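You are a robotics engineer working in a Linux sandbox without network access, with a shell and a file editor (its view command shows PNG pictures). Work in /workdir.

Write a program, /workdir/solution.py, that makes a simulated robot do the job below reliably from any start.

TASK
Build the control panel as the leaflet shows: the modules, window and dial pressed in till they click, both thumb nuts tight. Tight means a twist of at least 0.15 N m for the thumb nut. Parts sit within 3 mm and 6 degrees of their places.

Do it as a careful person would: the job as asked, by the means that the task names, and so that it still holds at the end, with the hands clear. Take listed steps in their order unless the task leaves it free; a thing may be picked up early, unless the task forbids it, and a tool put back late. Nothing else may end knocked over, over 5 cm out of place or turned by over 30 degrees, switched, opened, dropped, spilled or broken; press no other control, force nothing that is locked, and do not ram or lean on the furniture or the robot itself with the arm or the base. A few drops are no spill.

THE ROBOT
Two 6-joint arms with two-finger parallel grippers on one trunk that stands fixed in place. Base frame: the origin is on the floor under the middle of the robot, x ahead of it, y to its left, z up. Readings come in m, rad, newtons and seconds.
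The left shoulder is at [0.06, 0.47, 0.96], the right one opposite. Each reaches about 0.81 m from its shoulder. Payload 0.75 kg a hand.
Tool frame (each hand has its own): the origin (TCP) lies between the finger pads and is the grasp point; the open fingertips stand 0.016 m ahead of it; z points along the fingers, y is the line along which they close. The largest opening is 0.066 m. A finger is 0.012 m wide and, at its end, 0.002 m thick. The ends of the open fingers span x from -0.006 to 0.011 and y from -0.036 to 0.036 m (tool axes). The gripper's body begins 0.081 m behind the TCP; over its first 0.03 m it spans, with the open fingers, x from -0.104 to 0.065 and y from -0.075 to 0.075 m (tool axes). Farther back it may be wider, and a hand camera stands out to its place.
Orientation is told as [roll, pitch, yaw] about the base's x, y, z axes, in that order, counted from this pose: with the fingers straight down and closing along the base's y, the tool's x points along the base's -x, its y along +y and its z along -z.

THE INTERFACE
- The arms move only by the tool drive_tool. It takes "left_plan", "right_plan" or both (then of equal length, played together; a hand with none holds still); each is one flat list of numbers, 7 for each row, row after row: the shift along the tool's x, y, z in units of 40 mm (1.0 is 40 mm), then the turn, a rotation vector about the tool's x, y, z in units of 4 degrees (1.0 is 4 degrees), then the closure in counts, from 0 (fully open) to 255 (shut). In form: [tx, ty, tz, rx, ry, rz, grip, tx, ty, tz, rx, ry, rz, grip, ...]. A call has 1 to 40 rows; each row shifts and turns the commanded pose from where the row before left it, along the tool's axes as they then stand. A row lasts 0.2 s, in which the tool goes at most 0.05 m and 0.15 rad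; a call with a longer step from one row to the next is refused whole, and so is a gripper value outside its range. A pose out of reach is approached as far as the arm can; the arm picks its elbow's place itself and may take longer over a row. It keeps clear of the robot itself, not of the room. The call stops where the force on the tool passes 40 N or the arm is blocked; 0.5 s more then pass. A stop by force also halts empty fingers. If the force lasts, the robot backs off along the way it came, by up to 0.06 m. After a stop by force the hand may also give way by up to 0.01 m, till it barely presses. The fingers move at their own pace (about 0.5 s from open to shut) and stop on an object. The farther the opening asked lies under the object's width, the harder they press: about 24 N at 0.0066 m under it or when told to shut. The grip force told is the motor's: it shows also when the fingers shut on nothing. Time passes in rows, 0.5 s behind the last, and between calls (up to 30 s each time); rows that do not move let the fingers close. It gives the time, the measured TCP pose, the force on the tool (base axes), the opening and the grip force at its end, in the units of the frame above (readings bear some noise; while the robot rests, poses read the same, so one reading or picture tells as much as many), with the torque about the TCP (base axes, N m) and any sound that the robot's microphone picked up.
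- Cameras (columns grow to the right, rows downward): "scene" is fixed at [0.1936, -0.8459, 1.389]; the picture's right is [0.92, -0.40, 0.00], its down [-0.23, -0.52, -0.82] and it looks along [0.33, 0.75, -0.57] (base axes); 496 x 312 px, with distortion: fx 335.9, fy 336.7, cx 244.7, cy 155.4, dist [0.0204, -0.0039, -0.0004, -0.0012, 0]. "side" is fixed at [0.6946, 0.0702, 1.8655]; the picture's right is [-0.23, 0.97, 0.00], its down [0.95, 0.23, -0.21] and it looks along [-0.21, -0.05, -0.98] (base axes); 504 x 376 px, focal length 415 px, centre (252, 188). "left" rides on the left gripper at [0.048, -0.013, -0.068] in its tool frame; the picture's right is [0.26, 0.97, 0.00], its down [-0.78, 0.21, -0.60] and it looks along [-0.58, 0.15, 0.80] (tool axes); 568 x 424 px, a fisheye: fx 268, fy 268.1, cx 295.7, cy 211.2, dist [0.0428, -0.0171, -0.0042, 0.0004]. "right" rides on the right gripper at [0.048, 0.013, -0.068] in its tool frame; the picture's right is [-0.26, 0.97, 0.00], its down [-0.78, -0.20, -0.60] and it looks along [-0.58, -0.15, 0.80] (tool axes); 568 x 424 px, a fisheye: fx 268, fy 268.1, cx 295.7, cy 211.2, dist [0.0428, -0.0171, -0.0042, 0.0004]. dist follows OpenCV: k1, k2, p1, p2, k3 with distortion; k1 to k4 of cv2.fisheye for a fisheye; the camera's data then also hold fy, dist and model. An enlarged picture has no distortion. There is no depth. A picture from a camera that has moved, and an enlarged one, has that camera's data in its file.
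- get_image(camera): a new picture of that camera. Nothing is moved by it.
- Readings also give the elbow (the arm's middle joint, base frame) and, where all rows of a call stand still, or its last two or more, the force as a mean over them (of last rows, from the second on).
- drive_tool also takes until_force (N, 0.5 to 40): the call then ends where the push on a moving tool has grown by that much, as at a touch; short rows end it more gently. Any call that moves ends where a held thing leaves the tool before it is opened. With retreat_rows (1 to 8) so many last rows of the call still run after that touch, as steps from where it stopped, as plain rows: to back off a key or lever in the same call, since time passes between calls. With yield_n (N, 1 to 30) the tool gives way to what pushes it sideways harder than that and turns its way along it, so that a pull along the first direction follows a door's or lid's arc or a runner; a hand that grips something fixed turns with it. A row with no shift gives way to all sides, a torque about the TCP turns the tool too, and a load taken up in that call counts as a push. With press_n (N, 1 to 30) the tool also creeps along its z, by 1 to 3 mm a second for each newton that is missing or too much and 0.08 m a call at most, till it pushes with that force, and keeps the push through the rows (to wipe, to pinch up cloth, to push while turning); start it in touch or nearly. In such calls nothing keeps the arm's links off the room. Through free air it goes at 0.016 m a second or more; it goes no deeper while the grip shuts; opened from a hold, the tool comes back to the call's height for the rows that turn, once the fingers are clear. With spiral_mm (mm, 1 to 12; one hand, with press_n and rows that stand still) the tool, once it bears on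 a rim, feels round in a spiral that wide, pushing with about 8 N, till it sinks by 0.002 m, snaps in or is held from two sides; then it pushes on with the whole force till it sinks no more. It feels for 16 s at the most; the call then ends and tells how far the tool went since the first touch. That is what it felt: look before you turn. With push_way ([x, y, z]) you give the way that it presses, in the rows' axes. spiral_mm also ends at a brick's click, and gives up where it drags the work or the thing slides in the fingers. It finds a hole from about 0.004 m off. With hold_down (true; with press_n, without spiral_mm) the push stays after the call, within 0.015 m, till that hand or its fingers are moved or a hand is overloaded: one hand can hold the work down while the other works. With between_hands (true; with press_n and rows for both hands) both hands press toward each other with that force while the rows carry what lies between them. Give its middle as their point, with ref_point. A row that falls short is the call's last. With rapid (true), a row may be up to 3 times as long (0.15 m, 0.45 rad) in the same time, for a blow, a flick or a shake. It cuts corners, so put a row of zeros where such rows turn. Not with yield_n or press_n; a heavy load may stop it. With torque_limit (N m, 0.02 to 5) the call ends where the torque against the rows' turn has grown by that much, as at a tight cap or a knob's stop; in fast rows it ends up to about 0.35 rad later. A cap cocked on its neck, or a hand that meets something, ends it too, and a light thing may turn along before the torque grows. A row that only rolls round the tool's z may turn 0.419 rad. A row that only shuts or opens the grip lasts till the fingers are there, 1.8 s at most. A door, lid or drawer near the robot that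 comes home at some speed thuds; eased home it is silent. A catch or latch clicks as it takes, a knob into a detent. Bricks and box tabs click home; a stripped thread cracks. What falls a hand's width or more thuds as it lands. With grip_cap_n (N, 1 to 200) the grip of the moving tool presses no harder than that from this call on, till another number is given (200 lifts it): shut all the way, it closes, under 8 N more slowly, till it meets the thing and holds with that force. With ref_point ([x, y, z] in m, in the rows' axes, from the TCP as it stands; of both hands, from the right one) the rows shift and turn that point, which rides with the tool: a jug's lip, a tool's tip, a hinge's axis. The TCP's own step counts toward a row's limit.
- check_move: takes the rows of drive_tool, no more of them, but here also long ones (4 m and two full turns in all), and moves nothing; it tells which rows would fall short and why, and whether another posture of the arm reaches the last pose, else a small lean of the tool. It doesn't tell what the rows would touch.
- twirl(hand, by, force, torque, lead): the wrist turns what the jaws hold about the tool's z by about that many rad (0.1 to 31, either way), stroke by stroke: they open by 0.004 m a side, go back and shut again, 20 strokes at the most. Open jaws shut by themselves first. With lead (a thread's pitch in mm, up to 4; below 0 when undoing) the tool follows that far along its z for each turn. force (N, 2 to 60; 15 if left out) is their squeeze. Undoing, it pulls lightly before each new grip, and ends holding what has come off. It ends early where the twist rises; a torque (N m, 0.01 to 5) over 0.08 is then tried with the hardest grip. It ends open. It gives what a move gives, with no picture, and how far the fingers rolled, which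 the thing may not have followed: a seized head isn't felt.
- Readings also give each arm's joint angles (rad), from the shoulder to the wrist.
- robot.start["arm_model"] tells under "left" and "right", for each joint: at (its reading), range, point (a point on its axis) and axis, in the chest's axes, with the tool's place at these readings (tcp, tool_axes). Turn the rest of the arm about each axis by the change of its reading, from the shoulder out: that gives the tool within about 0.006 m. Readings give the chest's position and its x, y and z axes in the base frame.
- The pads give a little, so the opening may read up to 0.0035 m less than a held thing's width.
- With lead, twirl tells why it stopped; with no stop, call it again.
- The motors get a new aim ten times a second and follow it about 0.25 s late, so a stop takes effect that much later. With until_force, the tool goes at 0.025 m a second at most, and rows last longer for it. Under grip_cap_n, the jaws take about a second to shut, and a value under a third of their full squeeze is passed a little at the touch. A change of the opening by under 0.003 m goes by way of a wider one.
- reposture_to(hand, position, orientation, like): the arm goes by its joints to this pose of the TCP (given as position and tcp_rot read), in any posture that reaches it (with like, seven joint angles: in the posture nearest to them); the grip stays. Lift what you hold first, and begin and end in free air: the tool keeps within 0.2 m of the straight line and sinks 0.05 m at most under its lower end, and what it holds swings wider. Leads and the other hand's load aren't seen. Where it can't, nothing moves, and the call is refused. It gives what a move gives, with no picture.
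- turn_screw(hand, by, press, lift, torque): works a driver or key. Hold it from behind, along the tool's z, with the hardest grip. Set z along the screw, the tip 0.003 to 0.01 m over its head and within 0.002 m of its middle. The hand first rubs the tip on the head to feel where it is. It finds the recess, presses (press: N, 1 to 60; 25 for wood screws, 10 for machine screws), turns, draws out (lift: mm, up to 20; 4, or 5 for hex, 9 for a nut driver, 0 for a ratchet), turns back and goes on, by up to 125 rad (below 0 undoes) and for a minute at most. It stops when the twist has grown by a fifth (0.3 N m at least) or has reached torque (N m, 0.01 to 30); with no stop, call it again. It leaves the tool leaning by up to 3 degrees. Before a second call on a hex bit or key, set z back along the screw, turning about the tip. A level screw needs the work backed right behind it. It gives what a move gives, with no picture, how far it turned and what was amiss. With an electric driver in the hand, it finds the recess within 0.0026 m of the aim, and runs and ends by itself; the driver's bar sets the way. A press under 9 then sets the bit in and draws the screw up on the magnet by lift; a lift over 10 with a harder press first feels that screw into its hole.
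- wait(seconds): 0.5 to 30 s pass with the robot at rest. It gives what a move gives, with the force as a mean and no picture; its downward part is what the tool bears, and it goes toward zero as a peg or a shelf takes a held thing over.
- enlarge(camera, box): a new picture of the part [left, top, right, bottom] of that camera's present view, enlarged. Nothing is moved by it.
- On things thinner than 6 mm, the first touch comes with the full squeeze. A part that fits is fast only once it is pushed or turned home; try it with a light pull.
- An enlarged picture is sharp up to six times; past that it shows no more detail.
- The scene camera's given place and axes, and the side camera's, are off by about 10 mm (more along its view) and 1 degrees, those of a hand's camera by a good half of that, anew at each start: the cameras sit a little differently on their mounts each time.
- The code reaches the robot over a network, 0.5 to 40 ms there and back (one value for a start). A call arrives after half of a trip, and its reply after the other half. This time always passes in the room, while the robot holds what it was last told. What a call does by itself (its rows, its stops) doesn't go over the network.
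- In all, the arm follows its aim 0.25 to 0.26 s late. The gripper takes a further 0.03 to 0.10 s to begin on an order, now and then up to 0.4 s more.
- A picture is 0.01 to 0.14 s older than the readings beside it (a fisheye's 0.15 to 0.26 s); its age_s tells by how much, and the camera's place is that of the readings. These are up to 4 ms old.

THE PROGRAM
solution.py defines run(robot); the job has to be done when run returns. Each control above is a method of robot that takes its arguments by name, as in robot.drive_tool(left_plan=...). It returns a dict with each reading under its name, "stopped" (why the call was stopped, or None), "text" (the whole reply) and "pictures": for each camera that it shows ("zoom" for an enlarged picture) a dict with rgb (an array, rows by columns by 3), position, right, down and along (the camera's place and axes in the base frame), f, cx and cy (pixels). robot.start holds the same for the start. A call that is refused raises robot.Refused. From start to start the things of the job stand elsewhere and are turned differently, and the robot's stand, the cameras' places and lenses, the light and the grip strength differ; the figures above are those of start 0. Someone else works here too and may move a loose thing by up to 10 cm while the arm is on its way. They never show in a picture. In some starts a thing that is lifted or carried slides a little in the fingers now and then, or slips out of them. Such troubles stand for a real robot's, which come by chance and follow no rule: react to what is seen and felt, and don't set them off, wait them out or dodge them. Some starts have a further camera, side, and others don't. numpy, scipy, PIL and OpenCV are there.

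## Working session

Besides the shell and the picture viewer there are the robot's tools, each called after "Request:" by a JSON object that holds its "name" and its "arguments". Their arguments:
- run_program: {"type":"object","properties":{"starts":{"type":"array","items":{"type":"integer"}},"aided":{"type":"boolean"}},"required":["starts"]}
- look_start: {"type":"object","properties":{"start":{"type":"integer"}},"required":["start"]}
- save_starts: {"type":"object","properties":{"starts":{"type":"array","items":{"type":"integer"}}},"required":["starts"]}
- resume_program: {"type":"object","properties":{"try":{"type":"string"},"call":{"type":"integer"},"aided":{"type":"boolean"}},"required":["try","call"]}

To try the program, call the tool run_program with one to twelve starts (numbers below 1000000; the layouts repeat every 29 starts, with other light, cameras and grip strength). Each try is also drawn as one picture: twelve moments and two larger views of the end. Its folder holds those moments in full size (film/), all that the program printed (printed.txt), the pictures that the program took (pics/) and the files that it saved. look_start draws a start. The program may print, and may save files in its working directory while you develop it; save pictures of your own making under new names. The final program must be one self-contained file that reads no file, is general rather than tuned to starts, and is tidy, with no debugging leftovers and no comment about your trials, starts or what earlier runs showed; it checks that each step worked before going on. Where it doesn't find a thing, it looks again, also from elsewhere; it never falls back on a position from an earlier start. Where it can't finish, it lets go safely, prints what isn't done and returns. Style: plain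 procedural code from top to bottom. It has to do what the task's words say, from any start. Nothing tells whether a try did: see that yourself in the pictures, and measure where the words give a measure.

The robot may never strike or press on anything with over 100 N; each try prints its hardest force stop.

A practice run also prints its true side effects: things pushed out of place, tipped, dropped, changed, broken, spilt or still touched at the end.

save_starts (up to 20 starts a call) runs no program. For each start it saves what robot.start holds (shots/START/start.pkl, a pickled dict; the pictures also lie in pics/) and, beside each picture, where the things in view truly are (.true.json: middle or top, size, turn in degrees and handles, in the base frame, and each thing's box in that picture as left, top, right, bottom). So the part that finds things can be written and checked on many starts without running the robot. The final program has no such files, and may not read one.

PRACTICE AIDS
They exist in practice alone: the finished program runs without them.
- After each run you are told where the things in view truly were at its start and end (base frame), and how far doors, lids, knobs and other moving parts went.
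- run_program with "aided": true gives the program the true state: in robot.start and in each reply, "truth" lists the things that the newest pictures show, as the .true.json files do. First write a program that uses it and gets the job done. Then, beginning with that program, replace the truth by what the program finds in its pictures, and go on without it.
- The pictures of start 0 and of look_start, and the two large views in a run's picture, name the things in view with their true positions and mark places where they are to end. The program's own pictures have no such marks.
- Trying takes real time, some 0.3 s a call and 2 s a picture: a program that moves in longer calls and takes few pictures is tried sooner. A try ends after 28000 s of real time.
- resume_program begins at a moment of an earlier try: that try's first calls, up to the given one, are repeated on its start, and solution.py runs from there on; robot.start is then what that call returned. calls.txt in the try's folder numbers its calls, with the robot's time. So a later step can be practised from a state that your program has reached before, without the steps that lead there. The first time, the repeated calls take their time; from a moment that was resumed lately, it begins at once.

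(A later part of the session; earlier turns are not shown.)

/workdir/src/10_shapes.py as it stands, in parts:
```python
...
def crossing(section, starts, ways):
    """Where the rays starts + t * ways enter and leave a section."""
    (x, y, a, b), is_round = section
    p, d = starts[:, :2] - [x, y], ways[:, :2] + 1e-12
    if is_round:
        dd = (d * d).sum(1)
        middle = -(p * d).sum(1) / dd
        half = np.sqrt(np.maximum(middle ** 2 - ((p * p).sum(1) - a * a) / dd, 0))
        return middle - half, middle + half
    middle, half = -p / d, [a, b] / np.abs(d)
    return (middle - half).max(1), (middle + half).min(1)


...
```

```bash
cd /workdir; sed -i 's/    return (middle - half).max(1), (middle + half).min(1)/    return np.maximum(*(middle - half).T), np.minimum(*(middle + half).T)/' src/10_shapes.py; cd dev; timeout 575 python3 p1.py
```

```text
0 (0.52 -0.04) cir:2R20>20 . dis:6L0>0,R15>15 . + . . . + + . + + . fas:3R10>10 6s
1 (0.54 -0.00) cir:10R0>0,L40>40 + dis:3L20>20 buz:7L0>0,R0>0,R30>30 . + + + gre:7L40>40 . . . . + fas:6R5>5,L20>20 8s
2 (0.52 -0.04) cir:5R10>10,R20>20 . dis:5L5>5,R15>15 . + . . . + + + . + . fas:5R0>0,R10>10 8s
3 (0.49 0.20) cir:0L0>0 . dis:0L0>0 . . . . . . . . . . . fas:4L21c7>20 5s
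4 (0.53 -0.02) cir:2R20>20 . dis:7L10>10,R20>20 . + . . . . + + + + . fas:3R15>15 7s
5 (0.46 -0.03) cir:2R10>10 . dis:3L0>0,R5>5 . + . . . . . . + + . fas:2R10>10 6s
6 (0.46 -0.05) cir:1R10>10 . dis:3L0>0,R0>0 . + . . . . + + + + . fas:1R10>10 6s
7 (0.50 -0.02) cir:2R20>20 . dis:5L0>0,R20>20 . + . . . . + + + + . fas:2R10>10 6s
8 (0.52 -0.04) cir:2R20>20 . dis:5L5>5,R15>15 . + . . . . + + + + . fas:2R10>10 6s
9 (0.47 -0.04) cir:1R10>10 . dis:3L0>0,R5>5 . + . . . . + + + + . fas:1R5>5 7s
10 (0.52 -0.04) cir:2R20>20 . dis:5L5>5,R15>15 buz:13L15>0,R50>40 + . . . . + + + + . fas:2R10>10 7s
11 (0.50 -0.01) cir:2R20>20 . dis:4L0>0,R20>20 . + . . . + + gre:8L40>40 + + . fas:3R10>10 7s
12 (0.50 -0.18) cir:0R0>0 + dis:7L25>25,R0>0 . + . + . . . + + + + fas:1R0>0 9s
13 (0.47 -0.11) cir:0R0>0 . dis:3L0>0,R5>5 . + . . + + + + . + . fas:1R0>0 7s
14 (0.54 -0.03) cir:2R20>20 . dis:7L10>10,R25>25 + + . . . . + + + + . fas:6R17c7>15 6s
15 (0.47 -0.09) cir:0R0>0 . dis:3L10>10,R0>0 . + . . . + + + + + . fas:1R5>5 6s
16 (0.49 -0.01) cir:1R10>10 . dis:4L0>0,R15>15 . + . . gre:10L40>40 . . + + + . fas:6R15>15,R10>10 7s
17 (0.47 -0.18) cir:0R0>0 + dis:0R0>0 + + . + + + . + . + + fas:2R0>0 8s
18 (0.48 -0.02) cir:1R10>10 . dis:4L5>5,R10>10 . . . . . . + + + + . fas:2R5>5 6s
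19 (0.52 -0.04) cir:2R20>20 . dis:5L5>5,R15>15 . + . . . gre:9R40>40 + + + + . fas:2R10>10 6s
20 (0.52 -0.04) cir:4R21c7>20 . dis:5L5>5,R15>15 . + . . . . + + + + . fas:3R10>10 6s
21 (0.47 -0.07) cir:1R0>0 . dis:3L0>0,R0>0 . + . . . + + + + + . fas:2R10>10 7s
22 (0.46 -0.13) cir:0R0>0 + dis:4L0>0,R0>0 + + . . + + + . . . . fas:1R0>0 7s
23 (0.53 -0.04) cir:2R20>20 . dis:6L10>10,R15>15 + + . . . + + + + + . fas:3R10>10 7s
24 (0.52 -0.04) cir:2R20>20 . dis:5L10>10,R15>15 . . . . . . + . + + . fas:2R10>10 6s
25 (0.50 0.01) cir:2L20>20 . dis:7L0>0,R25>25 . + . rel:11L0>0,L45>45 . . . + . + . fas:3R20>20 8s
26 (0.44 -0.07) cir:0R0>0 . dis:3L5>5,R0>0 . + . . . + + + + + . fas:1R0>0 7s
27 (0.48 -0.02) cir:1R10>10 . dis:5L10>10,R15>15 . + . . . . + + + + . fas:2R5>5 6s
28 (0.52 0.18) cir:0L0>0 . dis:0L5>5 . . . . . . . . . . . fas:6R15>15,L5>5 6s
```

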